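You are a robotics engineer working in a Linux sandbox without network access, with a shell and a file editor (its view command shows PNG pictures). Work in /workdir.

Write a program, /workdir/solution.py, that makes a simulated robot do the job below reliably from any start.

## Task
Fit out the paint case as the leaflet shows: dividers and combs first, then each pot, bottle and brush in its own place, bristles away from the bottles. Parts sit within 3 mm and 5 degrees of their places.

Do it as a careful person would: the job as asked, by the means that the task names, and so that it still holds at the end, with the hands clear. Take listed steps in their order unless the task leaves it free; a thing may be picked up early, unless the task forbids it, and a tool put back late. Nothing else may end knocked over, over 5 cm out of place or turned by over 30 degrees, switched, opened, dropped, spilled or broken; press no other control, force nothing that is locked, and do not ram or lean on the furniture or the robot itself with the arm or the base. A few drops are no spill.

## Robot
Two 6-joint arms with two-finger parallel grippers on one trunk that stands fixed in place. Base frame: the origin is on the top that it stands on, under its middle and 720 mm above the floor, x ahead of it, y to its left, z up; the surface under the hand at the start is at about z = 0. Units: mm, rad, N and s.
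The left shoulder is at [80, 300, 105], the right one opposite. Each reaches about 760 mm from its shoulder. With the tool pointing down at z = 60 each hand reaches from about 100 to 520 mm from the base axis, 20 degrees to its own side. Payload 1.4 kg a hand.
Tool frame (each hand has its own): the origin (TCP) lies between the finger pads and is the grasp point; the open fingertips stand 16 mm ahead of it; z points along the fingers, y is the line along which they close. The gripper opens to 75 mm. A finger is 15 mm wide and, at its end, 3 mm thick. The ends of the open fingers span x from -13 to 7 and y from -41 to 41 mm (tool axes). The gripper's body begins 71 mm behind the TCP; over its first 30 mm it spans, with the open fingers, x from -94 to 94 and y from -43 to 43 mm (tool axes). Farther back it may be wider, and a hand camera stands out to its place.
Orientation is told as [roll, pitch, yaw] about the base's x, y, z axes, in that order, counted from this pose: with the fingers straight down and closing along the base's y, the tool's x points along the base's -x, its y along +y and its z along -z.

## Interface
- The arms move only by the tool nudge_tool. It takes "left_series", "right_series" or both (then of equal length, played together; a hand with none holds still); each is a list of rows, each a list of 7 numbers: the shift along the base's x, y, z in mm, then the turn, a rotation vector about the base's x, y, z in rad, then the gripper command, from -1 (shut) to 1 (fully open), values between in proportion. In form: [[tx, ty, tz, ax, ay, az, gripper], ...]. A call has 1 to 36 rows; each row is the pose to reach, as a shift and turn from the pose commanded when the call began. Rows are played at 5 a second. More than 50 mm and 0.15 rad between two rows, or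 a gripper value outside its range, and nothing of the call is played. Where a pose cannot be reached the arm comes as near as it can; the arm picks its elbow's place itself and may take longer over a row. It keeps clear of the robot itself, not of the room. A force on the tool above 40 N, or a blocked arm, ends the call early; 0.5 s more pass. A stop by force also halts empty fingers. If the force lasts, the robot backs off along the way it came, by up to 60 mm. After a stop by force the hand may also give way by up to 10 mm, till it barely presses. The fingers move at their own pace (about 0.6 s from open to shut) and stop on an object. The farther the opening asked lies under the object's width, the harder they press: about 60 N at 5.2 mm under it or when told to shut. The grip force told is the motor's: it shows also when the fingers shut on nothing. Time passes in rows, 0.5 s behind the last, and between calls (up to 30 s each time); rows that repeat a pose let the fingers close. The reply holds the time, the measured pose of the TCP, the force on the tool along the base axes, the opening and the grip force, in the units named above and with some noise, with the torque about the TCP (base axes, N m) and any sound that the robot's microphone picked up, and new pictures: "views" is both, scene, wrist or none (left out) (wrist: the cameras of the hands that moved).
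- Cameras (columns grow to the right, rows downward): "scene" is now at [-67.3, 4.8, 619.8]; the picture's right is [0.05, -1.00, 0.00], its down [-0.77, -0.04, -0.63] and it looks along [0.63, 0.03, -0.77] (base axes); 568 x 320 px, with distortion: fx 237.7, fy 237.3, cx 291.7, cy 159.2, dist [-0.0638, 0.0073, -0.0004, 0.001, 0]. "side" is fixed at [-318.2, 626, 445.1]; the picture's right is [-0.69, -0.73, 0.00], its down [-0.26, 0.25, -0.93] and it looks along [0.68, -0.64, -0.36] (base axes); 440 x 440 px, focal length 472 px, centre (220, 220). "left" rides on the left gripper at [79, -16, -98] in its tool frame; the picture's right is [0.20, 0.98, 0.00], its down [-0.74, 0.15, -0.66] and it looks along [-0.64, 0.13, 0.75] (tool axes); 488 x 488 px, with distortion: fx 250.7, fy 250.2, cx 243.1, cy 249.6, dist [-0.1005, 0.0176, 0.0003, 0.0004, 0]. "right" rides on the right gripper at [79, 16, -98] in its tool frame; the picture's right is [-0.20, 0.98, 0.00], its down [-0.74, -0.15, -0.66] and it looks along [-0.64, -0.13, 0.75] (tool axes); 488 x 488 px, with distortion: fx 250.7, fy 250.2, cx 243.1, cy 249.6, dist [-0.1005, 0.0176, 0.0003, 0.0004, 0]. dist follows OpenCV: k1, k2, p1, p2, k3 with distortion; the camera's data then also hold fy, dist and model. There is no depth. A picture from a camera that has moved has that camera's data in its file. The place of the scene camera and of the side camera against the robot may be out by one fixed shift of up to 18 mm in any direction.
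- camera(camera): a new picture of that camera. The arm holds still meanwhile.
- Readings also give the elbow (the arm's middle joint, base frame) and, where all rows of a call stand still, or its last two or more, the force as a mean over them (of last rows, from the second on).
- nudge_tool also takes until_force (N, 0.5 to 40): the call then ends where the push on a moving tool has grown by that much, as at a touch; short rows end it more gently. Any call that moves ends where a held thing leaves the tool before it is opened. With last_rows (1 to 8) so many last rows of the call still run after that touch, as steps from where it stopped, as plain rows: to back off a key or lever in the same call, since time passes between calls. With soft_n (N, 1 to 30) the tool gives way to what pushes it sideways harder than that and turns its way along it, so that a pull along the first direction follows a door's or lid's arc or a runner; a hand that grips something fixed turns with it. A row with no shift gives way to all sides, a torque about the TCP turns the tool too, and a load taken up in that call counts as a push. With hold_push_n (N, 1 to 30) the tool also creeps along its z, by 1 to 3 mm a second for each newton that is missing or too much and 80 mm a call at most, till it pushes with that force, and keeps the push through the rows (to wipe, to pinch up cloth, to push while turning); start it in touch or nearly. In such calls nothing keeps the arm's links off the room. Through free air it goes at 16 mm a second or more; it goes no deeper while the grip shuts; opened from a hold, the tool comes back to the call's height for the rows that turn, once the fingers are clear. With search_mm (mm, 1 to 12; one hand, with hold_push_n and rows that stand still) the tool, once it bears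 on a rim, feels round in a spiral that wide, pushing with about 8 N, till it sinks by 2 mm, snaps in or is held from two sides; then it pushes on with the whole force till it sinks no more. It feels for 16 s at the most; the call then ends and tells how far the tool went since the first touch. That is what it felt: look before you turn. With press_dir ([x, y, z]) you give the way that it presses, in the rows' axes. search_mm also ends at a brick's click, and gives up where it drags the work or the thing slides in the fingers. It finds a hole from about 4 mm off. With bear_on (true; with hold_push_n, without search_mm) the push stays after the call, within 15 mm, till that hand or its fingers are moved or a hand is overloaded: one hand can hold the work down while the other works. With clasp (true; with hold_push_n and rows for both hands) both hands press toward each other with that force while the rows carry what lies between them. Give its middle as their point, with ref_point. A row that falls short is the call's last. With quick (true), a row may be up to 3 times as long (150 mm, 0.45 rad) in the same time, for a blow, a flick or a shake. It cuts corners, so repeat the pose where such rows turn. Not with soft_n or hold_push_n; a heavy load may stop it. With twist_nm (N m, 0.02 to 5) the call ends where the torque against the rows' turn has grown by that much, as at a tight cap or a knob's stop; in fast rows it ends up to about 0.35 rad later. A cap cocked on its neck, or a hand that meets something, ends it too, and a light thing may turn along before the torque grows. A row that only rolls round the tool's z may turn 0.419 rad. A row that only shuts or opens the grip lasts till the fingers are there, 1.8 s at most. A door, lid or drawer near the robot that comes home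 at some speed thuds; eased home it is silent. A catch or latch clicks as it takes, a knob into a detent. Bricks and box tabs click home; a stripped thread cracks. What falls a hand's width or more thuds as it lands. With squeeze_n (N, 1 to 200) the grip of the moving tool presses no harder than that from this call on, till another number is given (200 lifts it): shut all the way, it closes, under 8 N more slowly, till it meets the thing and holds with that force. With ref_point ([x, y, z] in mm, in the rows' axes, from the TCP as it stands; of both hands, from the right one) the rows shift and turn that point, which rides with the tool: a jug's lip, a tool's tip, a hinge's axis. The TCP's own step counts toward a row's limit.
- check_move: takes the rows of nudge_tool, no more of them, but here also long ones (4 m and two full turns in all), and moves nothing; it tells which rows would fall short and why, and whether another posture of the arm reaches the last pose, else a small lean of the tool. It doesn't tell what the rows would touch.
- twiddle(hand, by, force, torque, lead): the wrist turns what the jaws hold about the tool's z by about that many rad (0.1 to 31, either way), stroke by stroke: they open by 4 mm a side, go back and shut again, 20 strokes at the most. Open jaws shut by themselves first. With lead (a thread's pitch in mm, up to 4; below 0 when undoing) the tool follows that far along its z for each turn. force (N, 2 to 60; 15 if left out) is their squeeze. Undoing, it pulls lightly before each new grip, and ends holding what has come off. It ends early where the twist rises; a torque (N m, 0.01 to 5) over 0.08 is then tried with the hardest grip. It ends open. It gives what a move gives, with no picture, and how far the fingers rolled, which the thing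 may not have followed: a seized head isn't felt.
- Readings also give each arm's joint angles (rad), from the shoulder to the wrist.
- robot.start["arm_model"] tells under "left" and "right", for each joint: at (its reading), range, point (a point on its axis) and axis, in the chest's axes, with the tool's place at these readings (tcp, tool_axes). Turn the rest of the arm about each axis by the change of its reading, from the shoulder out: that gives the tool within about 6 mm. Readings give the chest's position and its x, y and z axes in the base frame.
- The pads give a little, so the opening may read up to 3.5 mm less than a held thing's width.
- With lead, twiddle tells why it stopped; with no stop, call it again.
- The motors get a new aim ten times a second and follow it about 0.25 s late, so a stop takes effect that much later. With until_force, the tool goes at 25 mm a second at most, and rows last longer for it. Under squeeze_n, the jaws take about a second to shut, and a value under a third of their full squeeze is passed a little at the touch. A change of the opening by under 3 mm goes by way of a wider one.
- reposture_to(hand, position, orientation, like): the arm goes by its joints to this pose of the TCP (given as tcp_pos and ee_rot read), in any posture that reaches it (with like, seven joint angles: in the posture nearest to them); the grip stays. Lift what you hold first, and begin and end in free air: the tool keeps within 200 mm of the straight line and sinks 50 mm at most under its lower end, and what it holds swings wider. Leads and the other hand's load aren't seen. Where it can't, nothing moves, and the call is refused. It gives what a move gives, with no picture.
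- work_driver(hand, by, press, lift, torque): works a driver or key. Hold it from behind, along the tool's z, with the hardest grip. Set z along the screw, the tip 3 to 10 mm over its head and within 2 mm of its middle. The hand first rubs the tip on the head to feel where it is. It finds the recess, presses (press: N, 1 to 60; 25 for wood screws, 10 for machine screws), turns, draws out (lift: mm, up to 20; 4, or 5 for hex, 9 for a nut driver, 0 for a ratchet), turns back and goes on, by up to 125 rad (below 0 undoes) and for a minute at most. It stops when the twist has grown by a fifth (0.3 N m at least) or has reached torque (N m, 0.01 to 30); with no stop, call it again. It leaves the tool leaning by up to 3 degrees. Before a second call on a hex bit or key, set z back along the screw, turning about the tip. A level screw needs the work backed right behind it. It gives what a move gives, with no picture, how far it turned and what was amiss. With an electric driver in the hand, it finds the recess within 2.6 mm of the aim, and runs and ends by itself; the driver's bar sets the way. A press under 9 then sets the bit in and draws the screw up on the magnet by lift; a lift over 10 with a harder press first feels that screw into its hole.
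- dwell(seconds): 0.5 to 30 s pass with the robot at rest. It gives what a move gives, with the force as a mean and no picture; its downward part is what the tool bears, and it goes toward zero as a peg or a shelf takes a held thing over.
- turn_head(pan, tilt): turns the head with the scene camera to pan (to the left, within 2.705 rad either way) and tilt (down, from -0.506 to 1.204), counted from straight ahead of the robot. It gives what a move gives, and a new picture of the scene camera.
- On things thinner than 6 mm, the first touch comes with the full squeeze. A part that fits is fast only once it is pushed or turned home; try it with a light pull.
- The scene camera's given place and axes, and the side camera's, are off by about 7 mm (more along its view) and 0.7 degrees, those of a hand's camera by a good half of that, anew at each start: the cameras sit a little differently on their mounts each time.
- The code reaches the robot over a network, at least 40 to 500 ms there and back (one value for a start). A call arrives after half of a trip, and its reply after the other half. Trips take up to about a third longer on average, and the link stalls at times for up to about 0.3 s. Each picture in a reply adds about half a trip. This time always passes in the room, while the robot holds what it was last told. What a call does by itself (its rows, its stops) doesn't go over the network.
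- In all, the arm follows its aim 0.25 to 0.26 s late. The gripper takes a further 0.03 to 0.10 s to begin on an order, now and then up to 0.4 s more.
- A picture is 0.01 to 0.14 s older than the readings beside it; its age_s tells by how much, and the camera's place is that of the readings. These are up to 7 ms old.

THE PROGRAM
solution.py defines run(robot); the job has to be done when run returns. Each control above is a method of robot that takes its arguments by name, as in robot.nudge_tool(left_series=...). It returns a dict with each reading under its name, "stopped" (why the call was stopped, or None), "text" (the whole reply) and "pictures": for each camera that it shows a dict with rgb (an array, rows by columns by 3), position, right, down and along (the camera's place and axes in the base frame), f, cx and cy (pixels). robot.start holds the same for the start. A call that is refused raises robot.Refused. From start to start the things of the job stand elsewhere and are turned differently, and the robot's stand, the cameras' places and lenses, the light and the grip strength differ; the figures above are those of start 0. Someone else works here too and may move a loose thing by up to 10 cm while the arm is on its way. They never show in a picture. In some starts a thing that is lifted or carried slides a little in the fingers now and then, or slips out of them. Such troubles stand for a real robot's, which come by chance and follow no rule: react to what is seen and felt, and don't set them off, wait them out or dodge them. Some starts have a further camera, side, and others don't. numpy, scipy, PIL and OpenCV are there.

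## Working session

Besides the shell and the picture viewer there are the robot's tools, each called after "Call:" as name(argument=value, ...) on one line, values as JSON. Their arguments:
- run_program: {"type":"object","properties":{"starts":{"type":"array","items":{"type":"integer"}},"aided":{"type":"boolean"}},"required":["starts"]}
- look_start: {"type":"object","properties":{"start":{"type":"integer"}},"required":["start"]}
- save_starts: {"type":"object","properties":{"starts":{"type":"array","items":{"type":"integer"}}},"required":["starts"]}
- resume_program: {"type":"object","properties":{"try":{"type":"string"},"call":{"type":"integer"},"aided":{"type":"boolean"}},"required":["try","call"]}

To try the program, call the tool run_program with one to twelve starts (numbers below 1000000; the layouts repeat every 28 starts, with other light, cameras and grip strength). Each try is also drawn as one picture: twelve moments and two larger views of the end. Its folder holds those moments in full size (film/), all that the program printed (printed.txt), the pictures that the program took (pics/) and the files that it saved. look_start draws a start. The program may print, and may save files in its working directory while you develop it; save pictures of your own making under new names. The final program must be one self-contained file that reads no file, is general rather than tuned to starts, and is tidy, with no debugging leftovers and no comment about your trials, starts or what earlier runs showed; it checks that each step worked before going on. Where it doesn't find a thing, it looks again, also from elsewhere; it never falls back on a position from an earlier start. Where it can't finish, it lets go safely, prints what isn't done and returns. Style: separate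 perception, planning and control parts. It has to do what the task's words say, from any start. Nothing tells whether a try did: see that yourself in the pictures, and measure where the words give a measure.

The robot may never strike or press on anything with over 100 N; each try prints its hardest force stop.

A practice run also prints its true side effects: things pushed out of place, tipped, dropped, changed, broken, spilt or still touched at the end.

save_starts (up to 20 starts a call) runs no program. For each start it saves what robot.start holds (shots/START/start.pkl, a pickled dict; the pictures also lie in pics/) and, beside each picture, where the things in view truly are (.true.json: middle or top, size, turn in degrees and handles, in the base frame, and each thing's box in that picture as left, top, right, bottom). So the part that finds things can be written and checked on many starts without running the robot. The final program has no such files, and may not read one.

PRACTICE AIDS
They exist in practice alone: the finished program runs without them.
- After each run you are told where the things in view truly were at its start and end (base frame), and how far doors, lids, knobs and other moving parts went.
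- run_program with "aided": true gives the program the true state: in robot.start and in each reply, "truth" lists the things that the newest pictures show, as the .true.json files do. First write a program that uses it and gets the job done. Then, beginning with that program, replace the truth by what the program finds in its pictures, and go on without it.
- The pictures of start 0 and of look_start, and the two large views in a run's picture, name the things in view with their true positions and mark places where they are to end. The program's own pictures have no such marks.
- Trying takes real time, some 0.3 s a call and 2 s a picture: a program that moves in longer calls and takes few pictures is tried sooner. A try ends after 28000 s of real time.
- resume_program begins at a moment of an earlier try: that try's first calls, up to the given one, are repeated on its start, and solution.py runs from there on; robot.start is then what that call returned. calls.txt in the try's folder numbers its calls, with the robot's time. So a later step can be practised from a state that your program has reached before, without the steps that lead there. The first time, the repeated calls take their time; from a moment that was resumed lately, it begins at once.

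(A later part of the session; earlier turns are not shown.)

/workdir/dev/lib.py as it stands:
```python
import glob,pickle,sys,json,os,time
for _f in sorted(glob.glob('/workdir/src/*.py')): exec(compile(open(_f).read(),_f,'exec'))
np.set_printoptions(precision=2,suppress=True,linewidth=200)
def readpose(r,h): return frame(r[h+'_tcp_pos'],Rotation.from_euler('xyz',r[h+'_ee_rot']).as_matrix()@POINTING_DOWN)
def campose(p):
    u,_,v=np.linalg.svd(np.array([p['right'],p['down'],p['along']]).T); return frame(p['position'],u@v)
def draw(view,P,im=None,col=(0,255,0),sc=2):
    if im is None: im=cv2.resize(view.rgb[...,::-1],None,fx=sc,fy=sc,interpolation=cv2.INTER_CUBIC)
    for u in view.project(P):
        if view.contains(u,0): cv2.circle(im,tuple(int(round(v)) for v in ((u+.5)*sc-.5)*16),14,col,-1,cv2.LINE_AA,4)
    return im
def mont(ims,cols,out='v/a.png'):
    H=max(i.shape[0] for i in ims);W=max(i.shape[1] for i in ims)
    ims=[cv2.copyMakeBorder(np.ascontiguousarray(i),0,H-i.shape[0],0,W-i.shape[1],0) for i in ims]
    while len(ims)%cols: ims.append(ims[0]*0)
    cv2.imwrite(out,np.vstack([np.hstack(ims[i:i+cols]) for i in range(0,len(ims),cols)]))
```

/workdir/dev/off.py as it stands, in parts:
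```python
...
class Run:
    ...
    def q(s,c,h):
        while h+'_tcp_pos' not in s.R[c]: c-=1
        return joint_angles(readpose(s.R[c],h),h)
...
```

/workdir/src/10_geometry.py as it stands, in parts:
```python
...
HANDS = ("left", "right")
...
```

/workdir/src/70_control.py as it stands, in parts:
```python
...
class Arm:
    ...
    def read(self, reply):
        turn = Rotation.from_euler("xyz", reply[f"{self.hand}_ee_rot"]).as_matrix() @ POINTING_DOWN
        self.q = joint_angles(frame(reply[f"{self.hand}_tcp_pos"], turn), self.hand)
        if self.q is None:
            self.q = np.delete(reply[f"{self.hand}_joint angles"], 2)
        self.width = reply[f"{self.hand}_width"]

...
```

```bash
cd /workdir && cat src/50* src/55*; cat dev/build.sh dev/hooks.py dev/e2.py dev/off.py; ls dev runs
```

```text
# =============================================================================
# Perception: where a hand and its camera truly are
# =============================================================================

# The outline of a finger as the hand's camera sees it: (x, y outward from the pad, z).
FINGER_OUTLINE = np.array([[(6.4, 2.4, 15.3), (6.1, 3.65, 10), (6.2, 7.4, -11.6), (6.3, 20.2, -42)],
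                           [(-3.9, 0, 15.3), (-10.8, 0, 10), (-25.2, 0, -11.6), (-42.6, 0, -42)]])


def finger_edges(opening):
    """Points and directions of both fingers' outlines, running so that the dark finger is on one side."""
    points, directions = [], []
    for side in (-1, 1):
        outer, inner = (FINGER_OUTLINE + opening / 2 * Y) * (1, side, 1)
        line = np.vstack([outer[::-1], inner])[::-side]
        for a, b in zip(line, line[1:]):
            points.append(spread(a, b, 2.0))
            directions.append(np.tile(unit(b - a), (len(points[-1]), 1)))
    return np.vstack(points), np.vstack(directions)


def fit_mount(pictures, opening, hand):
    """The camera's pose in the tool frame, from the fingers in pictures taken at one opening."""
    nominal = CAMERA_MOUNT[hand]
    view = View(dict(pictures[0], rgb=np.mean([picture["rgb"] for picture in pictures], 0)), nominal)
    points, directions = finger_edges(opening)
    doubt, basis = np.array([4, 4, 5, 0.004, 0.004, 0.004]), frame(nominal[:3, 3])
    results = []
    for shift in grid((-4, 0, 4), (-4, 0, 4), (-6, 0, 6)):
        motion = np.r_[nominal[:3, :3] @ shift, 0, 0, 0]
        for reach in (9, 6, 4, 3, 2, 2):
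            moved = twist(motion, basis[:3, 3])
            rates, offsets, weights = edge_step(view, apply(moved, points), directions @ moved[:3, :3].T,
                                                reach, basis, rising=True)
            motion = motion + robust_step(rates, offsets, 3 * weights, motion, doubt, reach)
        results.append((np.mean(weights * np.exp(-(offsets / 0.7) ** 2)), motion))
    return inverse(twist(max(results, key=lambda result: result[0])[1], basis[:3, 3])) @ nominal


class Calibration:
    """Turns an arm's joint readings into true poses. It is learnt from views of the case."""

    def __init__(self, hand):
        self.hand, self.mount = hand, CAMERA_MOUNT[hand]
        self.base, self.offsets, self.flange = np.eye(4), np.zeros(6), np.eye(4)

    def tool(self, q):
        return self.base @ forward(q + self.offsets, self.hand) @ self.flange

    def joints(self, tool):
        """The readings at which the tool truly has this pose, or None."""
        q = joint_angles(inverse(self.base) @ tool @ inverse(self.flange), self.hand)
        return None if q is None else q - self.offsets

    def learn(self, sightings, case, doubt):
        """Fits sightings (joints, the case in the camera's frame). Gives the case's pose and the misfits."""
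        def misfits(values):
            self.offsets, self.flange = values[:6], twist(values[6:12])
            zeroing = difference(forward(HOME + self.offsets, self.hand), forward(HOME, self.hand))[:3]
            self.base = frame(zeroing + values[12:15])
            moved = case @ planar(*values[15:])
            return np.array([difference(self.tool(q), moved @ inverse(self.mount @ seen)) * (1, 1, 1, 200, 200, 200)
                             for q, seen in sightings])

        doubts = np.r_[[0.01] * 3, [0.04] * 3, [1.0] * 3, [0.007] * 3, [3.0] * 3, doubt]
        fitted = least_squares(lambda values: np.r_[misfits(values * doubts).ravel(), values], np.zeros(18),
                               loss="soft_l1", f_scale=2.0, diff_step=1e-3, max_nfev=25).x * doubts
        return case @ planar(*fitted[15:]), np.abs(misfits(fitted)).max(1)


# =============================================================================
# Perception: what stands where
# =============================================================================

AREA = ((-20, 620), (-650, 900))
WORKPLACE = 490  # how far it reaches to either side of the case
SAME = np.eye(4)
ANY_BRUSH = brush_shape()


def convincing(sighting):
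    """Whether a sighting from a hand's camera can be acted on."""
    return sighting.edges > 0.55 and sighting.score > 1.1 or sighting.edges > 0.67 and sighting.score > 0.8


class World:
    """All that is known of the things."""

    def __init__(self):
        self.case, self.leaflet = Thing("case", CASE), Thing("leaflet", LEAFLET_ROOM)
        self.stand, self.rack = Thing("stand", STAND, 2), Thing("divider rack", RACK, 2)
        self.brush_rack = Thing("brush rack", BRUSH_RACK)
        self.parts, self.decoys = leaflet_parts(), []
        self.area, self.bounds = AREA, [(TRUNK, SAME), (WALL, SAME)]
        self.things = [self.case, self.leaflet, self.rack, self.stand, self.brush_rack, *self.parts]
        for kind, holder, seats in (("long", self.stand, [planar(0, 0, 0, 5)]), ("brush", self.brush_rack, BRUSH_SEATS),
                                    ("short", self.rack, [planar(0, y, 0, 5) for y in RACK_SLOTS])):
            for part, seat in zip(self.of_kind(kind), seats):
                part.holder, part.seat, part.sure = holder, seat, True

    def of_kind(self, kind):
        return [part for part in self.parts if part.kind == kind]

    def contents(self, holder):
        return [part for part in self.parts if part.holder is holder]

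    def assembly(self, thing, without=None):
        """The shape of a thing with all that it holds. The order of the brushes on their rack is left open."""
        members = [(ANY_BRUSH if thing is self.brush_rack else part.shape, part.seat)
                   for part in self.contents(thing) if part is not without]
        return Group([(thing.shape, SAME), *members]) if members else thing.shape

    def solids(self, without=()):
        without = list(without)
        return [(thing.shape, thing.pose) for thing in self.things if thing.known and thing not in without]

    def standing(self):
        return [thing for thing in self.things if thing.holder is None]

    def survey(self, view, close=False):
        """Looks for the things that aren't known, in a picture from the head or a close one from a hand."""
        for shape, pose in () if close else self.decoys:
            view.cover(shape, pose)
        for thing in self.things:
            if thing.known:
                view.cover(LEAFLET if thing is self.leaflet else thing.shape, thing.pose)
        later = {"bottle": 1, "comb": 2}
        for thing in sorted(self.missing(), key=lambda thing: later.get(thing.kind, 0)):
            if thing is self.leaflet and not self.case.known:
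                continue
            if thing is self.leaflet:
                shape = LEAFLET
                sighting = best_of([locate(view, shape, self.case.pose @ planar(135, y), (20, 30, 3, 0.003, 0.02, 0.06))
                                    for y in (0, -60)])
            else:
                shape = self.assembly(thing)
                sighting = hunt(view, shape, thing.rest, thing.turns, self.area)
            if sighting.edges > 0.7 and sighting.score > 1.45 if close else sighting.score > 1.15:
                note("found", thing.name, sighting.pose[:3, 3], sighting.edges, sighting.score)
                self.stand_up(thing, sighting.pose)
                view.cover(shape, sighting.pose)

    def stand_up(self, thing, pose):
        """Notes a thing as standing on the table; of a rack's two turns, the one that faces away from the robot."""
        pose = levelled(pose, thing.rest)
        thing.put(pose @ planar(0, 0, np.pi) if thing is self.rack and pose[0, 0] < 0 else pose)
        if thing is self.case:
            self.area = AREA[0], about(pose[1, 3], 2 * WORKPLACE)
            self.bounds = [(TRUNK, SAME), (WALL, SAME), (NEXT_DOOR, planar(*pose[:2, 3]))]

    def forget(self, thing):
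        """Notes that a thing isn't where it was thought to be."""
        if thing.known and not thing.holder:
            self.decoys.append((self.assembly(thing), thing.pose))
        thing.holder = thing.seat = None

    def sort_brushes(self, view):
        """Tells by their colours where the brushes lie on their rack, and which way round."""
        rack, brushes = self.brush_rack, self.contents(self.brush_rack)
        flip = twist(np.array([0, 0, 0, 0, 0, np.pi]), BRUSH_RACK.middle)
        jitter = RANDOM.normal(size=(100, 6)) * (3, 1, 1, 0, 0, 0.01)

        def merit(brush, seat):
            pattern = Pattern(view, brush.shape, rack.pose @ seat)
            return sum(pattern.score(jitter, 0)).max() if pattern.enough else 0.0

        options = {(brush, k): max(((merit(brush, way), way) for way in (seat, flip @ BRUSH_SEATS[-1 - k])),
                                   key=lambda option: option[0])
                   for brush in brushes for k, seat in enumerate(BRUSH_SEATS)}
        order = max(itertools.permutations(range(len(BRUSH_SEATS)), len(brushes)),
                    key=lambda slots: sum(options[pair][0] for pair in zip(brushes, slots)))
        for pair in zip(brushes, order):
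            pair[0].seat = options[pair][1]
        note("brushes", order, np.array([[options[b, y][0] for y in range(4)] for b in brushes]).ravel(), [b.seat[0, 0] for b in brushes])

    def free_places(self, part):
        taken = [other.place for other in self.contents(self.case) if other is not part]
        return [place for place in part.places if all(norm((place - other)[:3, 3]) > 1 for other in taken)]

    def missing(self):
        return [thing for thing in self.standing() if not thing.known]

    def correct(self, case):
        """Moves all that stands on the table along with a better pose of the case."""
        change = case @ inverse(self.case.pose)
        change = frame(apply(change, self.case.pose[:3, 3]) - self.case.pose[:3, 3])
        for thing in self.standing():
            if thing.known:
                thing.put(change @ thing.pose)
        self.case.put(case)
#!/bin/bash
# dev/build.sh [experiment file]
cd /workdir
if [ -z "$1" ]; then cat src/*.py > solution.py; else cat src/*.py dev/hooks.py "$1" > solution.py; fi
python -c "compile(open('/workdir/solution.py').read(),'s','exec')" && wc -l solution.py


# ---------------------------------------------------------------- development hooks
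import pickle, time, traceback, os
np.set_printoptions(precision=2, suppress=True, linewidth=220)
LOGF = open('log.txt', 'w') if not globals().get('OFFLINE') else None
CALLS = [0]; REPLIES = []; T0 = time.time(); JOB = [None]
DEG = np.array([1, 1, 1, 57.3, 57.3, 57.3])
def note(*a):
    print(CALLS[0], *['%.2f' % x if isinstance(x, float) else x for x in a], file=LOGF, flush=True)
class Spy:
    def __init__(s, robot): s._r = robot; s.start = robot.start; s.Refused = robot.Refused; s._keep('start', {}, robot.start)
    def _keep(s, name, kw, r):
        r = dict(r); r['pictures'] = {k: {a: b for a, b in p.items() if a != 'rgb'} for k, p in r.get('pictures', {}).items()}
        REPLIES.append((CALLS[0], name, kw, r))
    def __getattr__(s, name):
        def call(**kw):
            t = time.time(); r = getattr(s._r, name)(**kw); CALLS[0] += 1; r['wall'] = time.time() - t; s._keep(name, kw, r)
            if r.get('stopped') or 'out of reach' in r['text'] or 'sound' in r['text'].lower(): note('!!', name, r.get('stopped'), [l for l in r['text'].split('\n') if 'reach' in l or 'sound' in l.lower()])
            return r
        return call
def state_of(job):
    ident = lambda h: None if h is None else getattr(h, 'name', None) or h.hand
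    plain = lambda o, skip: {k: v for k, v in vars(o).items() if k not in skip}
    return dict(call=CALLS[0], area=job.world.area, nextdoor=[P for _, P in job.world.bounds[2:]], things={t.name: (ident(t.holder), plain(t, ('holder', 'origin', 'shape', 'symmetries', 'bulk', 'places', 'grips', 'mouth', 'width', 'kind', 'round', 'rest', 'turns'))) for t in job.world.things},
                arms={a.hand: (plain(a, ('robot', 'other', 'calibration')), dict(vars(a.calibration))) for a in job.arms})
def checkpoint(tag=''):
    pickle.dump(state_of(JOB[0]), open('state_%d.pkl' % CALLS[0], 'wb')); note('checkpoint', tag, 'wall %.0f' % (time.time() - T0))
    if tag.startswith('done') or tag == 'prepared': dump()
def restore(job, st):
    if isinstance(st, str): st = pickle.load(open(st, 'rb'))
    by = {t.name: t for t in job.world.things} | {a.hand: a for a in job.arms}
    for n, (h, v) in st['things'].items():
        if n in by: vars(by[n]).update(v); by[n].holder = by.get(h)
    for h, (v, c) in st['arms'].items(): vars(by[h]).update(v); vars(by[h].calibration).update(c)
    for p in job.world.parts:
        if p.place is None: p.place = p.places[0]
    CALLS[0] = st['call']
    job.world.area = st.get('area', AREA); job.world.bounds = job.world.bounds[:2] + [(NEXT_DOOR, P) for P in st.get('nextdoor', ())]
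    for p in job.world.parts:
        if p.holder in job.arms: p.origin = None, SAME
LOOKS = []
_look = Arm.look
def look(self, *a, **k):
    v = _look(self, *a, **k); LOOKS.append(pickle.loads(pickle.dumps((CALLS[0], self.hand, state_of(JOB[0]))))); return v
Arm.look = look
FITS = []
_locate = locate
def locate(view, shape, pose, doubt, tint=1.0):
    t = time.process_time(); s = _locate(view, shape, pose, doubt, tint)
    if view.size[0] == view.size[1]:
        names = [t.name for t in JOB[0].world.things if t.shape is (shape.members[0][0] if isinstance(shape, Group) else shape)]
        note('  locate', names[:1], 'none' if s.pose is None else 'e%.2f c%.2f s%.2f sh%.2f' % (s.edges, s.colour, s.score, s.shown),
             '' if s.pose is None else difference(np.eye(4), inverse(pose) @ s.pose) * DEG, '%.1fs' % (time.process_time() - t))
    if s.pose is not None: FITS.append((CALLS[0], s.score, view.project(apply(s.pose, visible_edges(view, shape, s.pose)[0])).astype(np.float32)))
    return s
def dump():
    pickle.dump(dict(replies=REPLIES, looks=LOOKS, fits=FITS), open('log.pkl', 'wb'))
def begin(robot, state=None):
    job = JOB[0] = Job(Spy(robot))
    if state: restore(job, '/workdir/runs/' + state)
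    return job
def run(robot):
    job = begin(robot)
    try:
        job.prepare(); checkpoint('prepared')
        job.work()
    except Exception: traceback.print_exc()
    dump()
    job.finish()
    dump(); print('calls', CALLS[0], 'wall %.0f' % (time.time() - T0))
# offline replay helpers
exec(open('dev/lib.py').read())
OFFLINE=True; exec(open('dev/hooks.py').read()); locate=_locate; Arm.look=_look
def note(*a): pass
class Dummy:
    Refused=Exception
    def __init__(s,start): s.start=start
class Run:
    def __init__(s,name):
        s.dir=sorted(glob.glob('/workdir/runs/'+name+'*'),key=len)[0] if not os.path.isdir('/workdir/runs/'+name) else '/workdir/runs/'+name
        s.L=pickle.load(open(s.dir+'/log.pkl','rb')); s.R={c:r for c,n,k,r in s.L['replies']}; s.K={c:(n,k) for c,n,k,r in s.L['replies']}
        s.shots=[c for c,n,kw,r in s.L['replies'] if r['pictures'] and n!='start']
        s.files=sorted(f for f in glob.glob(s.dir+'/pics/*.png') if not f.split('/')[-1].startswith('000_'))[-len(s.shots):]
        s.looks={c:(h,st) for c,h,st in s.L['looks']}
        s.job=Job(Dummy(pickle.load(open('/workdir/shots/0/start.pkl','rb')))); JOB[0]=s.job
    def picture(s,c):
        p=dict(next(iter(s.R[c]['pictures'].values()))); p['rgb']=np.ascontiguousarray(cv2.imread(s.files[s.shots.index(c)])[...,::-1]); return p
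    def at(s,c):
        h,st=s.looks[c]; restore(s.job,pickle.loads(pickle.dumps(st))); arm=s.job.arms[HANDS.index(h)]; arm.picture=lambda: s.picture(c)
        return s.job,arm,arm.look()
    def q(s,c,h):
        while h+'_tcp_pos' not in s.R[c]: c-=1
        return joint_angles(readpose(s.R[c],h),h)
def state(run,tag):
    "the job at the checkpoint with that tag"
    d='/workdir/runs/'+run
    c=[l.split()[0] for l in open(d+'/log.txt') if 'checkpoint '+tag in l][-1]
    job=Job(Dummy(pickle.load(open('/workdir/shots/0/start.pkl','rb')))); JOB[0]=job; restore(job,d+'/state_%s.pkl'%c); return job
def named(job,n): return next(t for t in job.world.things if t.name==n)
def culprit(room,q):
    joints = chain(q, room.arm.hand)[1]
    links = np.vstack([np.linspace(joints[2], joints[3], 5), joints[4]])
    points = np.vstack([apply(room.arm.calibration.tool(q), room.points), links]); radii = np.r_[room.radii, [42.0] * len(links)]
    out=[((points[:,2]-radii).min(),'table',int((points[:,2]-radii).argmin()))]
    names={id(t.shape):t.name for t in JOB[0].world.things}|{id(TRUNK):'trunk',id(WALL):'wall'}
    for shape,back,middle,own in room.solids:
        d=shape.distance(apply(back,points))-radii
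        if own: d=d[:-len(links)]
        out.append((d.min(),names.get(id(shape),'own shoulder' if own else 'other arm'),int(d.argmin())))
    d,n,i=min(out); return '%.1f %s %s'%(d,n,'cam' if i<4 else 'link' if i>=len(room.points) else room.points[i].round())
dev:
armobs.pkl
ba_case.py
ba_parts.py
brushfit.py
brushviews.pkl
brushviews.py
build.sh
cal_arm.py
cal_arm2.py
cal_case.py
cal_finger.py
cal_finger2.py
decomp.py
e1.py
e2.py
e3.py
evalin.py
events.py
exp_base.py
exp_dither.py
finger.pkl
finger2.pkl
harness.py
hooks.py
inhand.py
kin.py
leaf.npy
leaf.py
lib.py
loose.py
mont.py
multi.py
off.py
ov.py
placed.py
poses0.pkl
poses1.pkl
potfit.py
probe.pkl
show.py
sight.pkl
stat.py
stiff.py
sub.py
t.py
t2.py
t3.py
t4.py
t5.py
t6.py
tr.py
track.py
truth.py
vis.py
zoom.py

runs:
002_start1
004_start0
005_start0
005_start12
005_start25
006_start0
007_start0
008_start0
008_start12
009_start0
009_start1
009_start10
009_start11
009_start2
009_start3
009_start4
009_start5
009_start6
009_start7
009_start8
009_start9
010_start0
011_start0
012_start0
013_start0
014_start0
015_start0
016_start0
017_start0
018_start0
019_start0
020_start0
021_start0
022_start0
023_start0
024_start1
024_start10
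024_start11
024_start12
024_start2
024_start3
024_start4
024_start5
024_start6
024_start7
024_start8
024_start9
025_start13
025_start14
025_start15
026_start0
026_start13
```

```bash
cd /workdir && for s in 13 14 15; do echo == $s; grep -E "TROUBLE|!!|calibrated|plan " runs/025_start$s/log.txt | cut -c1-220; done
```

```text
== 13
19 calibrated right 6 [1.85 1.04 8.32 3.27 0.7  1.11] [ 0.    0.78 -1.21 -5.07  0.02  2.01] [1.01 3.47 0.  ]
38 calibrated right 5 [1.21 0.97 0.89 1.21 1.93] [ 0.08  0.12 -0.17 -5.47  0.07  2.37] [ 1.45  0.51 -0.  ]
59 calibrated left 6 [0.84 1.78 9.62 1.1  0.83 1.01] [ 0.2   0.39  0.59  1.11  2.14 -0.7 ] [-0.51 -0.7   0.  ]
74 calibrated left 6 [0.8  0.94 0.42 0.59 0.33 0.47] [ 0.07 -0.25  0.02  2.25  2.11 -0.45] [ 0.19 -1.43  0.  ]
74 checkpoint calibrated wall 311
117 plan long divider left 0.53 False [-67.5    0.    28.     0.24  -0.     3.13]
143 plan short divider 1 left 0.91 False [ 3.   0.  29.   0.  -0.3  0. ]
161 plan short divider 2 left 0.92 False [ 3.   0.  29.   0.  -0.3  0. ]
176 plan short divider 3 left 0.85 False [ 3.    0.   29.    0.   -0.15  0.  ]
192 plan short divider 4 left 0.79 False [ 3.    0.   29.    0.   -0.15  0.  ]
209 plan short divider 5 left 0.77 False [ 3.    0.   29.    0.   -0.15  0.  ]
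226 plan comb 1 left 1.01 False [ 0.  0. 26.  0.  0.  0.]
245 plan comb 2 left 1.28 False [ 0.    0.   26.    0.   -0.15  0.  ]
260 plan red pot left 0.89 False [ 0.   0.  56.   0.  -0.6  0. ]
264 !! nudge_tool None ["left hand out of reach, approached as far as the arm can: row 8 (row 8: the arm would meet the robot's body; short by 4.0 mm and 0.035 rad)"]
264 TROUBLE red pot the left arm was stopped: out of reach
266 plan red pot left 0.91 False [ 0.   0.  56.   0.  -0.6  0. ]
285 plan orange pot left 0.44 False [ 0.    0.   56.    0.   -0.45  0.  ]
307 plan yellow pot left 0.65 False [ 0.    0.   56.    0.   -0.15  0.  ]
329 plan green pot left 0.19 False [ 0.    0.   56.    0.   -0.15  0.  ]
351 plan blue pot left 0.67 False [ 0.    0.   56.    0.   -0.15  0.  ]
367 plan purple pot left 0.15 False [ 0.   0.  56.   0.  -0.3  0. ]
388 plan brown bottle right 0.33 False [ 0.    0.   50.    0.   -0.45  0.  ]
399 TROUBLE brown bottle the right arm can't reach
401 TROUBLE brown bottle the right arm can't reach
403 TROUBLE brown bottle the right arm can't reach
411 plan brown bottle left 0.20 False [ 0.   0.  50.   0.  -0.3  0. ]
434 plan oil bottle right 0.38 False [ 0.    0.   50.    0.   -0.45  0.  ]
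454 plan black brush left 0.72 False [-10.     0.     8.     0.    -0.15   0.  ]
473 plan blue brush left 0.74 False [-10.   0.   8.   0.   0.   0.]
489 plan green brush left 0.75 False [-10.   0.   8.   0.   0.   0.]
505 plan red brush left 2.58 False [-10.   0.   8.   0.   0.   0.]
== 14
20 calibrated right 5 [0.67 1.96 0.69 0.74 2.92] [ 0.31  0.27  0.24  4.32  2.   -2.8 ] [13.04 -0.92 -0.01]
35 calibrated left 6 [1.19 0.77 0.49 0.98 0.84 0.62] [-0.38 -0.03  0.03 -2.63 -0.23  0.76] [ 0.01 -0.74 -0.  ]
35 checkpoint calibrated wall 164
74 plan long divider right 0.52 False [67.5   0.   28.    0.24 -0.    3.13]
98 plan short divider 1 left 1.00 False [ 3.   0.  29.   0.  -0.3  0. ]
119 plan short divider 2 left 1.00 False [ 3.   0.  29.   0.  -0.3  0. ]
134 plan short divider 3 left 1.05 False [ 3.   0.  29.   0.  -0.3  0. ]
149 plan short divider 4 left 1.24 False [ 3.    0.   29.    0.   -0.45  0.  ]
166 plan short divider 5 left 1.50 False [ 3.   0.  29.   0.  -0.6  0. ]
182 plan comb 1 left 1.38 False [ 0.  0. 26.  0.  0.  0.]
197 plan comb 2 right 1.30 False [ 0.    0.   26.    0.   -0.15  0.  ]
218 plan red pot left 0.11 False [ 0.   0.  56.   0.  -0.3  0. ]
242 plan orange pot right 0.52 False [ 0.   0.  56.   0.  -0.6  0. ]
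273 plan yellow pot right 0.70 False [ 0.    0.   56.    0.   -0.45  0.  ]
306 TROUBLE yellow pot the yellow pot isn't in its place
306 plan yellow pot left 0.35 False [ 0.   0.  56.   0.  -0.3  0. ]
326 TROUBLE yellow pot the yellow pot isn't in its place
326 plan yellow pot left 0.33 False [ 0.   0.  56.   0.  -0.3  0. ]
344 TROUBLE yellow pot the yellow pot isn't in its place
344 plan yellow pot left 0.32 False [ 0.   0.  56.   0.  -0.3  0. ]
363 TROUBLE yellow pot the yellow pot isn't in its place
363 plan yellow pot left 0.37 False [ 0.   0.  56.   0.  -0.3  0. ]
382 plan green pot right 0.31 False [ 0.   0.  56.   0.  -0.3  0. ]
413 TROUBLE green pot the green pot isn't in its place
413 plan green pot right 0.53 False [ 0.   0.  56.   0.  -0.3  0. ]
434 TROUBLE green pot the green pot isn't in its place
434 plan green pot right 0.28 False [ 0.   0.  56.   0.  -0.3  0. ]
453 TROUBLE green pot the green pot isn't in its place
453 plan green pot right 0.32 False [ 0.   0.  56.   0.  -0.3  0. ]
474 TROUBLE green pot the green pot isn't in its place
474 plan green pot right 0.33 False [ 0.   0.  56.   0.  -0.3  0. ]
493 TROUBLE green pot the green pot isn't in its place
493 plan green pot right 0.43 False [ 0.   0.  56.   0.  -0.3  0. ]
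512 plan blue pot right 0.16 False [ 0.   0.  56.   0.  -0.3  0. ]
527 plan purple pot right 0.70 False [ 0.    0.   56.    0.   -0.15  0.  ]
545 plan brown bottle right 0.11 False [ 0.    0.   50.    0.   -0.15  0.  ]
564 plan oil bottle right 0.37 False [ 0.    0.   50.    0.   -0.45  0.  ]
580 plan black brush left 1.02 False [-10.     0.     8.    -0.31   0.     3.13]
607 plan blue brush left 0.81 False [-10.     0.     8.     0.     0.     3.14]
627 TROUBLE blue brush the blue brush isn't in its place
627 plan blue brush left 0.93 False [-10.     0.     8.     0.47  -0.     3.11]
641 plan green brush left 1.50 False [-10.     0.     8.     0.     0.     3.14]
656 plan red brush left 3.95 False [-10.     0.     8.     0.24  -0.     3.13]
674 TROUBLE red brush the red brush isn't in its place
674 plan red brush right 6.61 False [-10.    0.   13.    0.   -0.3   0. ]
706 TROUBLE red brush the red brush isn't in its place
706 plan red brush right 5.09 False [14.   0.   8.   0.  -0.3  0. ]
== 15
40 calibrated right 5 [0.37 1.48 0.75 1.29 0.36] [ 0.01 -0.12  0.11  3.32  1.69 -1.69] [  4.19 -10.05   0.  ]
57 calibrated left 6 [0.52 0.56 0.6  0.37 0.64 0.56] [ 0.22 -0.33 -0.16 -2.38  1.31  1.84] [-0.89 -0.62  0.  ]
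57 checkpoint calibrated wall 239
104 plan long divider left 0.63 False [-67.5    0.    28.     0.24  -0.     3.13]
130 plan short divider 1 left 1.02 False [ 3.   0.  29.   0.  -0.3  0. ]
151 plan short divider 2 left 0.99 False [ 3.   0.  29.   0.  -0.3  0. ]
172 plan short divider 3 left 0.84 False [ 3.    0.   29.    0.   -0.15  0.  ]
187 plan short divider 4 left 0.82 False [ 3.    0.   29.    0.   -0.15  0.  ]
204 plan short divider 5 left 0.88 False [ 3.    0.   29.    0.   -0.15  0.  ]
219 plan comb 1 left 1.02 False [ 0.  0. 26.  0.  0.  0.]
238 plan comb 2 left 1.46 False [ 0.    0.   26.    0.   -0.15  0.  ]
255 plan red pot left 0.09 False [ 0.   0.  56.   0.  -0.3  0. ]
276 plan orange pot left 0.80 False [ 0.   0.  56.   0.  -0.3  0. ]
281 !! nudge_tool None ["left hand out of reach, approached as far as the arm can: row 5 (row 5: the arm would meet the robot's body; short by 7.0 mm and 0.0 rad)"]
281 TROUBLE orange pot the left arm was stopped: out of reach
283 plan orange pot left 0.81 False [ 0.    0.   56.    0.   -0.45  0.  ]
286 !! nudge_tool None ["left hand out of reach, approached as far as the arm can: row 6 (row 6: the arm would meet the robot's body; short by 8.0 mm and 0.0 rad)"]
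286 TROUBLE orange pot the left arm was stopped: out of reach
288 plan orange pot left 0.85 False [ 0.   0.  56.   0.  -0.3  0. ]
291 !! nudge_tool None ["left hand out of reach, approached as far as the arm can: row 5 (row 5: the arm would meet the robot's body; short by 11.0 mm and 0.0 rad)"]
291 TROUBLE orange pot the left arm was stopped: out of reach
293 plan orange pot left 0.91 False [ 0.    0.   56.    0.   -0.15  0.  ]
300 !! nudge_tool stopped in row 4 (left hand): the held thing left the tool; the commanded pose is now the measured one []
300 TROUBLE orange pot the left arm was stopped: stopped in row 4 (left hand): the held thing left the tool; the commanded pose is now the measured one
304 plan orange pot left 0.93 False [ 0.    0.   56.    0.   -0.15  0.  ]
310 !! nudge_tool stopped in row 1 (left hand): the held thing left the tool; the commanded pose is now the measured one []
310 TROUBLE orange pot the left arm was stopped: stopped in row 1 (left hand): the held thing left the tool; the commanded pose is now the measured one
316 plan orange pot left 0.99 False [ 0.    0.   56.    0.   -0.15  0.  ]
321 !! nudge_tool None ["left hand out of reach, approached as far as the arm can: row 5 (row 5: the arm would meet the robot's body; short by 6.0 mm and 0.0 rad)"]
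321 TROUBLE orange pot the left arm was stopped: out of reach
323 plan orange pot left 1.05 False [ 0.  0. 56.  0.  0.  0.]
326 !! nudge_tool None ["left hand out of reach, approached as far as the arm can: row 5 (row 5: the arm would meet the robot's body; short by 3.0 mm and 0.0 rad)"]
326 TROUBLE orange pot the left arm was stopped: out of reach
328 plan yellow pot left 0.36 False [ 0.   0.  56.   0.  -0.3  0. ]
346 plan green pot left 0.24 False [ 0.   0.  56.   0.  -0.3  0. ]
369 plan blue pot left 0.21 False [ 0.   0.  56.   0.  -0.3  0. ]
386 plan purple pot left 0.40 False [ 0.    0.   56.    0.   -0.45  0.  ]
402 plan brown bottle right 0.12 False [ 0.   0.  50.   0.  -0.3  0. ]
415 TROUBLE brown bottle the right arm can't reach
417 TROUBLE brown bottle the right arm can't reach
419 TROUBLE brown bottle the right arm can't reach
426 plan brown bottle right 0.11 False [ 0.   0.  50.   0.  -0.3  0. ]
432 TROUBLE brown bottle the right arm fell short
434 TROUBLE brown bottle the right arm can't reach
441 plan brown bottle right 0.12 False [ 0.   0.  50.   0.  -0.3  0. ]
449 TROUBLE brown bottle the right arm can't reach
451 TROUBLE brown bottle the right arm can't reach
458 plan oil bottle right 0.39 False [ 0.    0.   50.    0.   -0.45  0.  ]
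476 plan black brush left 0.69 False [-10.     0.     8.     0.    -0.15   0.  ]
497 plan blue brush left 0.72 False [-10.   0.   8.   0.   0.   0.]
516 TROUBLE blue brush the blue brush isn't in its place
516 plan blue brush left 1.32 False [-10.     0.     8.     0.24  -0.     3.13]
533 plan green brush left 0.72 False [-10.   0.   8.   0.   0.   0.]
556 plan red brush left 2.81 False [-10.   0.   8.   0.   0.   0.]
572 TROUBLE red brush the red brush doesn't go in
581 plan orange pot left 0.86 False [ 0.    0.   56.    0.   -0.45  0.  ]
585 TROUBLE orange pot the left arm fell short
585 plan orange pot left 0.86 False [ 0.    0.   56.    0.   -0.45  0.  ]
588 !! nudge_tool None ["left hand out of reach, approached as far as the arm can: row 5 (row 5: the arm would meet the robot's body; short by 11.0 mm and 0.0 rad)"]
588 TROUBLE orange pot the left arm was stopped: out of reach
590 plan orange pot left 0.89 False [ 0.   0.  56.   0.  -0.3  0. ]
593 !! nudge_tool None ["left hand out of reach, approached as far as the arm can: row 5 (row 5: the arm would meet the robot's body; short by 9.0 mm and 0.0 rad)"]
593 TROUBLE orange pot the left arm was stopped: out of reach
595 plan orange pot left 1.10 False [ 0.    0.   56.    0.   -0.15  0.  ]
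616 plan brown bottle left 0.31 False [ 0.    0.   50.    0.   -0.15  0.  ]
649 TROUBLE green brush the green brush isn't in its place
649 plan green brush left 1.53 False [-10.     0.     8.     0.     0.     3.14]
```

```bash
cd /workdir && cat dev/e3.py; cat runs/026_start0/printed.txt | head -30
```

```text
def run(robot):
    job = begin(robot); out = []
    arm = job.arms[0]; job.park(arm.other)
    top = TUCKED - 0.3 * np.eye(6)[1]; arm.travel([top])
    room = Room(job.world, arm, 50); rng = np.random.default_rng(int(robot.start['head pan, tilt'][0] * 1000) % 1000)
    here = forward(arm.aim, 'left')
    while len(out) < 900 and time.time() - T0 < 700:
        p = rng.uniform((-10, -300, 24), (320, 520, 130)); az = np.arctan2(*(p - arm.base)[1::-1])
        tool = hand_pose(p, az + rng.normal() * 0.9, rng.choice(LEANS)); q = joint_angles(tool, 'left')
        if joint_margin(q) < 0.06 or q[0] < -1.5: continue
        room.points = room.points; d = room.at(q)
        if d < -12 or tool[2, 3] < 24: continue
        near = min((shape.distance(apply(back, apply(tool, room.points))) - room.radii).min() for shape, back, _, _ in room.solids)
        if near > 70: continue
        way = [top, np.r_[q[0], top[1:]], q - 0.3 * np.eye(6)[1], q]
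        aims = [x for a, b in zip(way, way[1:]) for x in steps_between(a, b, 'left', 120, 0.45)]
        rows = [[*difference(here, forward(x, 'left')), 50 / 37.5 - 1] for x in aims]
        try: r = robot.check_move(left_series=rows)
        except robot.Refused as e: r = dict(text='REFUSED %s' % e)
        out.append((q, aims, r['text']))
    pickle.dump(out, open('probe.pkl', 'wb')); print(len(out), out[0][2][:300])
900 left hand would fall short: row 4, 5 (row 4: the arm would meet the robot's body; short by 9.0 mm and 0.017 rad; no clear posture reaches the last pose from here; it does with the tool turned by [0.035, 0.244, -0.087] rad about the base axes)
```

```bash
cd /workdir && export OMP_NUM_THREADS=1 OPENBLAS_NUM_THREADS=1 && cat > dev/t.py <<'E'
exec(open('dev/off.py').read())
r=Run('025_start15')
for c in list(range(425,436))+list(range(571,587)):
    n,k=r.K[c]; x=r.R[c]
    h=[h for h in HANDS if h+'_series' in k]
    if h:
        h=h[0]; print(c,h,len(k[h+'_series']),np.array(k[h+'_series'][-1]),'q',r.q(c,h),x['stopped'],[l for l in x['text'].split('\n') if 'reach' in l or 'short' in l], np.array(x[h+'_contact_force']))
    else: print(c,n)
E
python dev/t.py; sed -n '/^556 /,/^590 /p' runs/025_start15/log.txt | cut -c1-200
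```

```text
425 right 2 [0.   0.   0.   0.   0.   0.   0.12] q [1.11 0.13 1.98 0.67 1.53 0.  ] None [] [ 0.2 -0.1 -0.2]
426 right 7 [ -7.15 -16.03  63.82   0.01  -0.01  -0.     0.12] q [1.11 0.02 1.86 0.89 1.53 0.  ] None [] [-0.5  0.  -1.6]
427 right 2 [ 1.24  2.97 -0.31 -0.01  0.   -0.    0.23] q [1.11 0.02 1.84 0.91 1.53 0.  ] None [] [-0.3 -2.2 -0.5]
428 camera
429 right 14 [  6.94  15.32 -60.19  -0.     0.01  -0.     0.23] q [1.12 0.13 1.96 0.69 1.53 0.01] None [] [0.3 0.7 0. ]
430 right 2 [ 0.  0.  0.  0.  0.  0. -1.] q [1.12 0.13 1.96 0.69 1.53 0.01] None [] [-0.6 -0.1  0. ]
431 right 4 [-0.    0.54 30.19  0.01 -0.01 -0.   -1.  ] q [1.12 0.13 1.88 0.78 1.53 0.01] None [] [-0.9  0.7 -0.6]
432 right 10 [138.72 104.37  31.51  -0.01   0.01  -0.16  -1.  ] q [0.96 0.83 0.67 1.27 1.53 0.  ] None [] [-0.3 -0.1 -1.2]
433 right 2 [ 1.36  1.38 -1.71 -0.01  0.   -0.01 -1.  ] q [0.96 0.87 0.6  1.3  1.53 0.01] None [] [-2.1 -2.5 -1.7]
434 camera
435 right 10 [ -80.17 -157.84  -33.85    0.     -0.     -0.07   -1.  ] q [0.89 0.06 1.92 0.8  1.53 0.01] None [] [ 0.3 -0.9 -1.1]
571 left 12 [ 5.94 -0.51 -0.07 -0.    0.    0.   -1.  ] q [0.11 0.2  1.98 1.23 1.57 1.58] None [] [-0.8  0.4  1.7]
572 left 13 [-7.92  0.67  0.09  0.   -0.   -0.   -1.  ] q [0.11 0.17 2.01 1.21 1.57 1.58] None [] [0.3 0.3 2. ]
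573 left 12 [ 2.11 -0.88 33.61 -0.01 -0.02  0.   -1.  ] q [0.11 0.13 1.93 1.33 1.57 1.58] None [] [-0.4  0.  -0.6]
574 left 2 [ 1.14  0.25  2.69  0.01  0.02 -0.   -1.  ] q [0.11 0.14 1.91 1.35 1.58 1.59] None [] [-1.8 -0.2 -1.3]
575 camera
576 left 11 [  0.02   0.66 -23.12   0.03  -0.    -0.02  -1.  ] q [0.13 0.17 1.96 1.27 1.6  1.59] None [] [ 1.2 -0.1 -0.2]
577 left 9 [  0.63   0.29 -10.32  -0.     0.     0.    -1.  ] q [0.12 0.19 1.98 1.23 1.59 1.58] None [] [ 1.7 -0.6  2.4]
578 left 7 [ 0.06 -0.01 -2.63 -0.    0.    0.   -1.  ] q [0.12 0.19 1.99 1.23 1.59 1.58] None [] [1.5 1.5 2.4]
579 left 2 [ 0.   0.   0.   0.   0.   0.  -0.5] q [0.12 0.19 1.99 1.23 1.6  1.59] None [] [ 0.6  0.6 -0.8]
580 left 7 [10.11 -6.27 61.99 -0.01  0.    0.   -0.5 ] q [0.13 0.17 1.78 1.46 1.59 1.59] None [] [-0.4  1.2 -0.7]
581 camera
582 left 11 [-3.33 25.97 88.04 -0.13 -0.32 -1.23  0.33] q [ 0.14 -0.03  1.6   1.44  1.58  0.38] None [] [ 1.  -0.3  0.2]
583 left 10 [-114.73 -165.52   18.82    0.01   -0.11   -1.27    0.33] q [ 1.03 -0.08  1.56  1.43  1.58 -0.01] None [] [-0.4  0.3 -0.2]
584 left 10 [-94.22  95.64 -73.67  -0.19  -0.01  -1.22   0.33] q [ 1.11 -0.71  2.23  1.41  1.22 -1.11] None [] [0.5 0.9 1.1]
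585 left 3 [ -7.71   3.02 -22.93   0.06   0.06  -0.11   0.33] q [ 1.12 -0.66  2.3   1.4   1.18 -1.22] None [] [-0.1 -0.3  0.6]
586 left 2 [ 2.95 -4.61 -3.94 -0.04  0.04 -0.    0.33] q [ 1.05 -0.65  2.31  1.39  1.13 -1.3 ] None [] [-0.7  0.2 -0.4]
556   locate ['case'] e0.84 c0.50 s1.44 sh0.96 [ 0.4   0.93  0.6   0.22 -0.25  0.33] 3.2s
556   locate ['green brush'] e0.92 c0.58 s1.49 sh0.90 [-0.38  0.34  0.72  0.   -0.12 -0.06] 0.3s
556   locate ['green brush'] e0.93 c0.58 s1.49 sh0.90 [-1.31 -0.77  0.03 -0.   -0.   -0.05] 0.3s
556   measured green brush [ 0.75 -1.31  0.19  0.01 -0.   -0.05]
556 inspected green brush [ 0.75 -1.31  0.19  0.01  0.   -0.05]
556 checkpoint done green brush wall 2226
556 plan red brush left 2.81 False [-10.   0.   8.   0.   0.   0.]
559   locate ['brush rack'] e0.81 c0.91 s2.00 sh0.94 [-0.42  0.43  2.37 -0.32 -0.81  0.1 ] 0.8s
559   locate ['red brush'] e0.95 c0.80 s1.81 sh0.83 [-1.17  0.22 -0.22  0.09  0.06  0.2 ] 0.3s
561 at grip [1.32 1.02 0.88 0.25 0.15 0.04]
562 width 7.80 [1.32 1.12 0.88 0.25 0.15 0.04]
565   locate ['red brush'] e0.92 c0.90 s0.96 sh0.51 [ 0.42 -0.06  2.11  0.    1.87  0.16] 0.5s
565   locate ['case'] e0.66 c0.67 s1.30 sh0.45 [-2.95 -0.24 -1.47  0.63  0.29  0.02] 3.0s
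565 checkpoint lined up red brush wall 2272
567   over [-0.82 -0.32 -0.42]
568   step 0 [-0.03 -1.49  4.01] slack 3.50 [-0.54 -0.3  -0.05]
569   step 0 [ 0.99 -1.31  3.75] slack 3.50 [-0.49  0.09 -0.05]
570   step 0 [-0.86 -0.08  3.81] slack 3.50 [-0.42 -0.32  0.13]
571   step 0 [ 1.26 -1.19  3.73] slack 3.50 [-0.35  0.37 -0.15]
572   step 0 [-0.91 -0.72  3.65] slack 3.50 [-0.38 -0.9   0.13]
572 TROUBLE red brush the red brush doesn't go in
575   locate ['red brush'] e0.92 c0.88 s0.96 sh0.52 [-0.13 -0.06 -2.71  0.    1.91  0.04] 0.5s
575   locate ['case'] e0.76 c0.72 s1.44 sh0.42 [-0.77 -0.4  -0.45  0.23  0.14 -0.42] 2.8s
575 checkpoint lined up red brush wall 2365
576   over [-0.5  -0.46  0.32]
577   step 0 [ 0.68 -1.17  1.98] slack 3.50 [-0.54 -0.1  -0.05]
578   home 1.56 [ 0.26 -2.07  1.42 -0.78 -0.08  0.11]
581   locate ['case'] e0.70 c0.65 s1.33 sh0.55 [-0.52 -0.22  0.15  0.21  0.39  0.19] 3.2s
581   locate ['red brush'] e0.87 c0.87 s1.53 sh0.70 [-1.06  0.31 -0.44  0.   -0.3  -0.51] 0.4s
581   locate ['red brush'] e0.79 c0.85 s1.47 sh0.70 [-1.07  0.33 -0.01  0.    0.   -0.18] 0.3s
581   measured red brush [-0.33 -1.07  0.06 -0.04  0.   -0.18]
581 inspected red brush [-0.33 -1.07  0.06 -0.04  0.   -0.18]
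581 checkpoint done red brush wall 2403
581 plan orange pot left 0.86 False [ 0.    0.   56.    0.   -0.45  0.  ]
585 TROUBLE orange pot the left arm fell short
585 plan orange pot left 0.86 False [ 0.    0.   56.    0.   -0.45  0.  ]
587   locate ['orange pot'] e0.96 c0.52 s1.94 sh1.00 [-2.2  -0.55 -0.86 -0.1   0.37  0.07] 0.7s
588 !! nudge_tool None ["left hand out of reach, approached as far as the arm can: row 5 (row 5: the arm would meet the robot's body; short by 11.0 mm and 0.0 rad)"]
588 TROUBLE orange pot the left arm was stopped: out of reach
590 plan orange pot left 0.89 False [ 0.   0.  56.   0.  -0.3  0. ]
```

```bash
cd /workdir && cat dev/harness.py dev/truth.py dev/lib.py dev/sub.py; cat dev/t5.py | head -60
```

```text
# collects the line-up pictures of aided runs, with the state before and after, and the truth
exec(open('dev/off.py').read()); exec(open('dev/truth.py').read())
import re
def lineups(run,kinds,every=1):
    n=0
    for d in sorted(glob.glob('/workdir/runs/'+run+'_*')):
        R=Run(d.split('/')[-1]); job=R.job; by={p.name:p for p in job.world.parts}
        for l in open(d+'/log.txt'):
            m=re.match(r'(\d+) checkpoint lined up (.*) wall',l)
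            if m and by[m[2]].kind in kinds and int(m[1]) in R.looks:
                n+=1
                if n%every: continue
                c=int(m[1]); p=by[m[2]]; tr=R.R[c]['truth']; C=true_case(tr)
                job,arm,view=R.at(c); before=(p.seat.copy(),job.world.case.pose.copy()); restore(job,d+'/state_%s.pkl'%c)
                est=apply(inverse(job.world.case.pose)@p.pose,p.shape.middle); t=None if C is None else true_of(tr,p,apply(C,est))
                if t or p.kind=='brush': yield d[-7:]+':%d'%c,R,c,job,arm,view,p,before,t and apply(inverse(C),t['centre'])
def error(job,arm,p,true):
    T=inverse(job.world.case.pose)@arm.pose; yaw=heading(T@frame(rotation=POINTING_DOWN))
    return rot(-yaw*Z)@(true-apply(T@p.seat,p.shape.middle))
# truth helpers (aided runs)
def kind_of(n): return next((k for k in ('case','long','short','comb','pot','bottle') if k in n),None)
_W=World()
def true_case(truth):
    "pose of the case, sharpened by the dividers and combs that sit in it"
    c=[t for t in truth if 'case' in t['name']]
    if not c: return None
    c=c[0]; P=planar(*c['centre'][:2],np.radians(c['yaw']+90)); A=[[1,0,0],[0,1,0],[0,0,1/.0175]]; b=[0,0,0]
    for t in truth:
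        k=kind_of(t['name'])
        if k in('long','short','comb'):
            p=apply(inverse(P),t['centre']); part=_W.of_kind(k)[0]
            g=min((apply(pl,part.shape.middle) for pl in part.places),key=lambda g:norm(g-p))
            if norm(g-p)<3.5 and abs(g[2]-p[2])<1.2:
                A+=[[.75,0,-.75*g[1]],[0,.75,.75*g[0]]]; b+=list(.75*(p-g)[:2])
    return P@planar(*np.linalg.lstsq(np.array(A,float),np.array(b,float),rcond=None)[0])
def true_of(truth,part,near):
    key={'long':'long','short':'short','comb':'comb'}.get(part.kind,part.name.split()[0])
    ts=[t for t in truth if key in t['name'] and kind_of(t['name'])==part.kind]
    return min(ts,key=lambda t:norm(np.array(t['centre'])-near)) if ts else None
import glob,pickle,sys,json,os,time
for _f in sorted(glob.glob('/workdir/src/*.py')): exec(compile(open(_f).read(),_f,'exec'))
np.set_printoptions(precision=2,suppress=True,linewidth=200)
def readpose(r,h): return frame(r[h+'_tcp_pos'],Rotation.from_euler('xyz',r[h+'_ee_rot']).as_matrix()@POINTING_DOWN)
def campose(p):
    u,_,v=np.linalg.svd(np.array([p['right'],p['down'],p['along']]).T); return frame(p['position'],u@v)
def draw(view,P,im=None,col=(0,255,0),sc=2):
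    if im is None: im=cv2.resize(view.rgb[...,::-1],None,fx=sc,fy=sc,interpolation=cv2.INTER_CUBIC)
    for u in view.project(P):
        if view.contains(u,0): cv2.circle(im,tuple(int(round(v)) for v in ((u+.5)*sc-.5)*16),14,col,-1,cv2.LINE_AA,4)
    return im
def mont(ims,cols,out='v/a.png'):
    H=max(i.shape[0] for i in ims);W=max(i.shape[1] for i in ims)
    ims=[cv2.copyMakeBorder(np.ascontiguousarray(i),0,H-i.shape[0],0,W-i.shape[1],0) for i in ims]
    while len(ims)%cols: ims.append(ims[0]*0)
    cv2.imwrite(out,np.vstack([np.hstack(ims[i:i+cols]) for i in range(0,len(ims),cols)]))
def sub(p,a,b):
    import glob
    p=glob.glob('/workdir/src/'+p+'*')[0]
    s=open(p).read(); assert s.count(a)==1,(p,a,s.count(a)); open(p,'w').write(s.replace(a,b))
def cut(p,a,b,new):
    "replace from the start of a up to the start of b"
    import glob
    p=glob.glob('/workdir/src/'+p+'*')[0]
    s=open(p).read(); assert s.count(a)==1,(p,a,s.count(a)); i=s.index(a); j=len(s) if b is None else s.index(b,i+1); open(p,'w').write(s[:i]+new+s[j:])
exec(open('dev/off.py').read())
r=Run('022'); job=r.job; restore(job,r.dir+'/state_194.pkl'); w=job.world
for part in w.parts[8:10]+w.parts[16:]:
    part.place=part.places[0]; m=MovePlanner(w,job.arms,part)
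    for f in (m.direct,m.relay):
        t=time.time();p=f(); print(part.name,'%.2f'%p.cost,p.arm and (p.arm.hand,difference(SAME,p.grip@frame(rotation=POINTING_DOWN)),'%.2f %.2f'%(p.source[2,1],p.target[2,1]),p.target[:3,3]),'%.1fs'%(time.time()-t))
```

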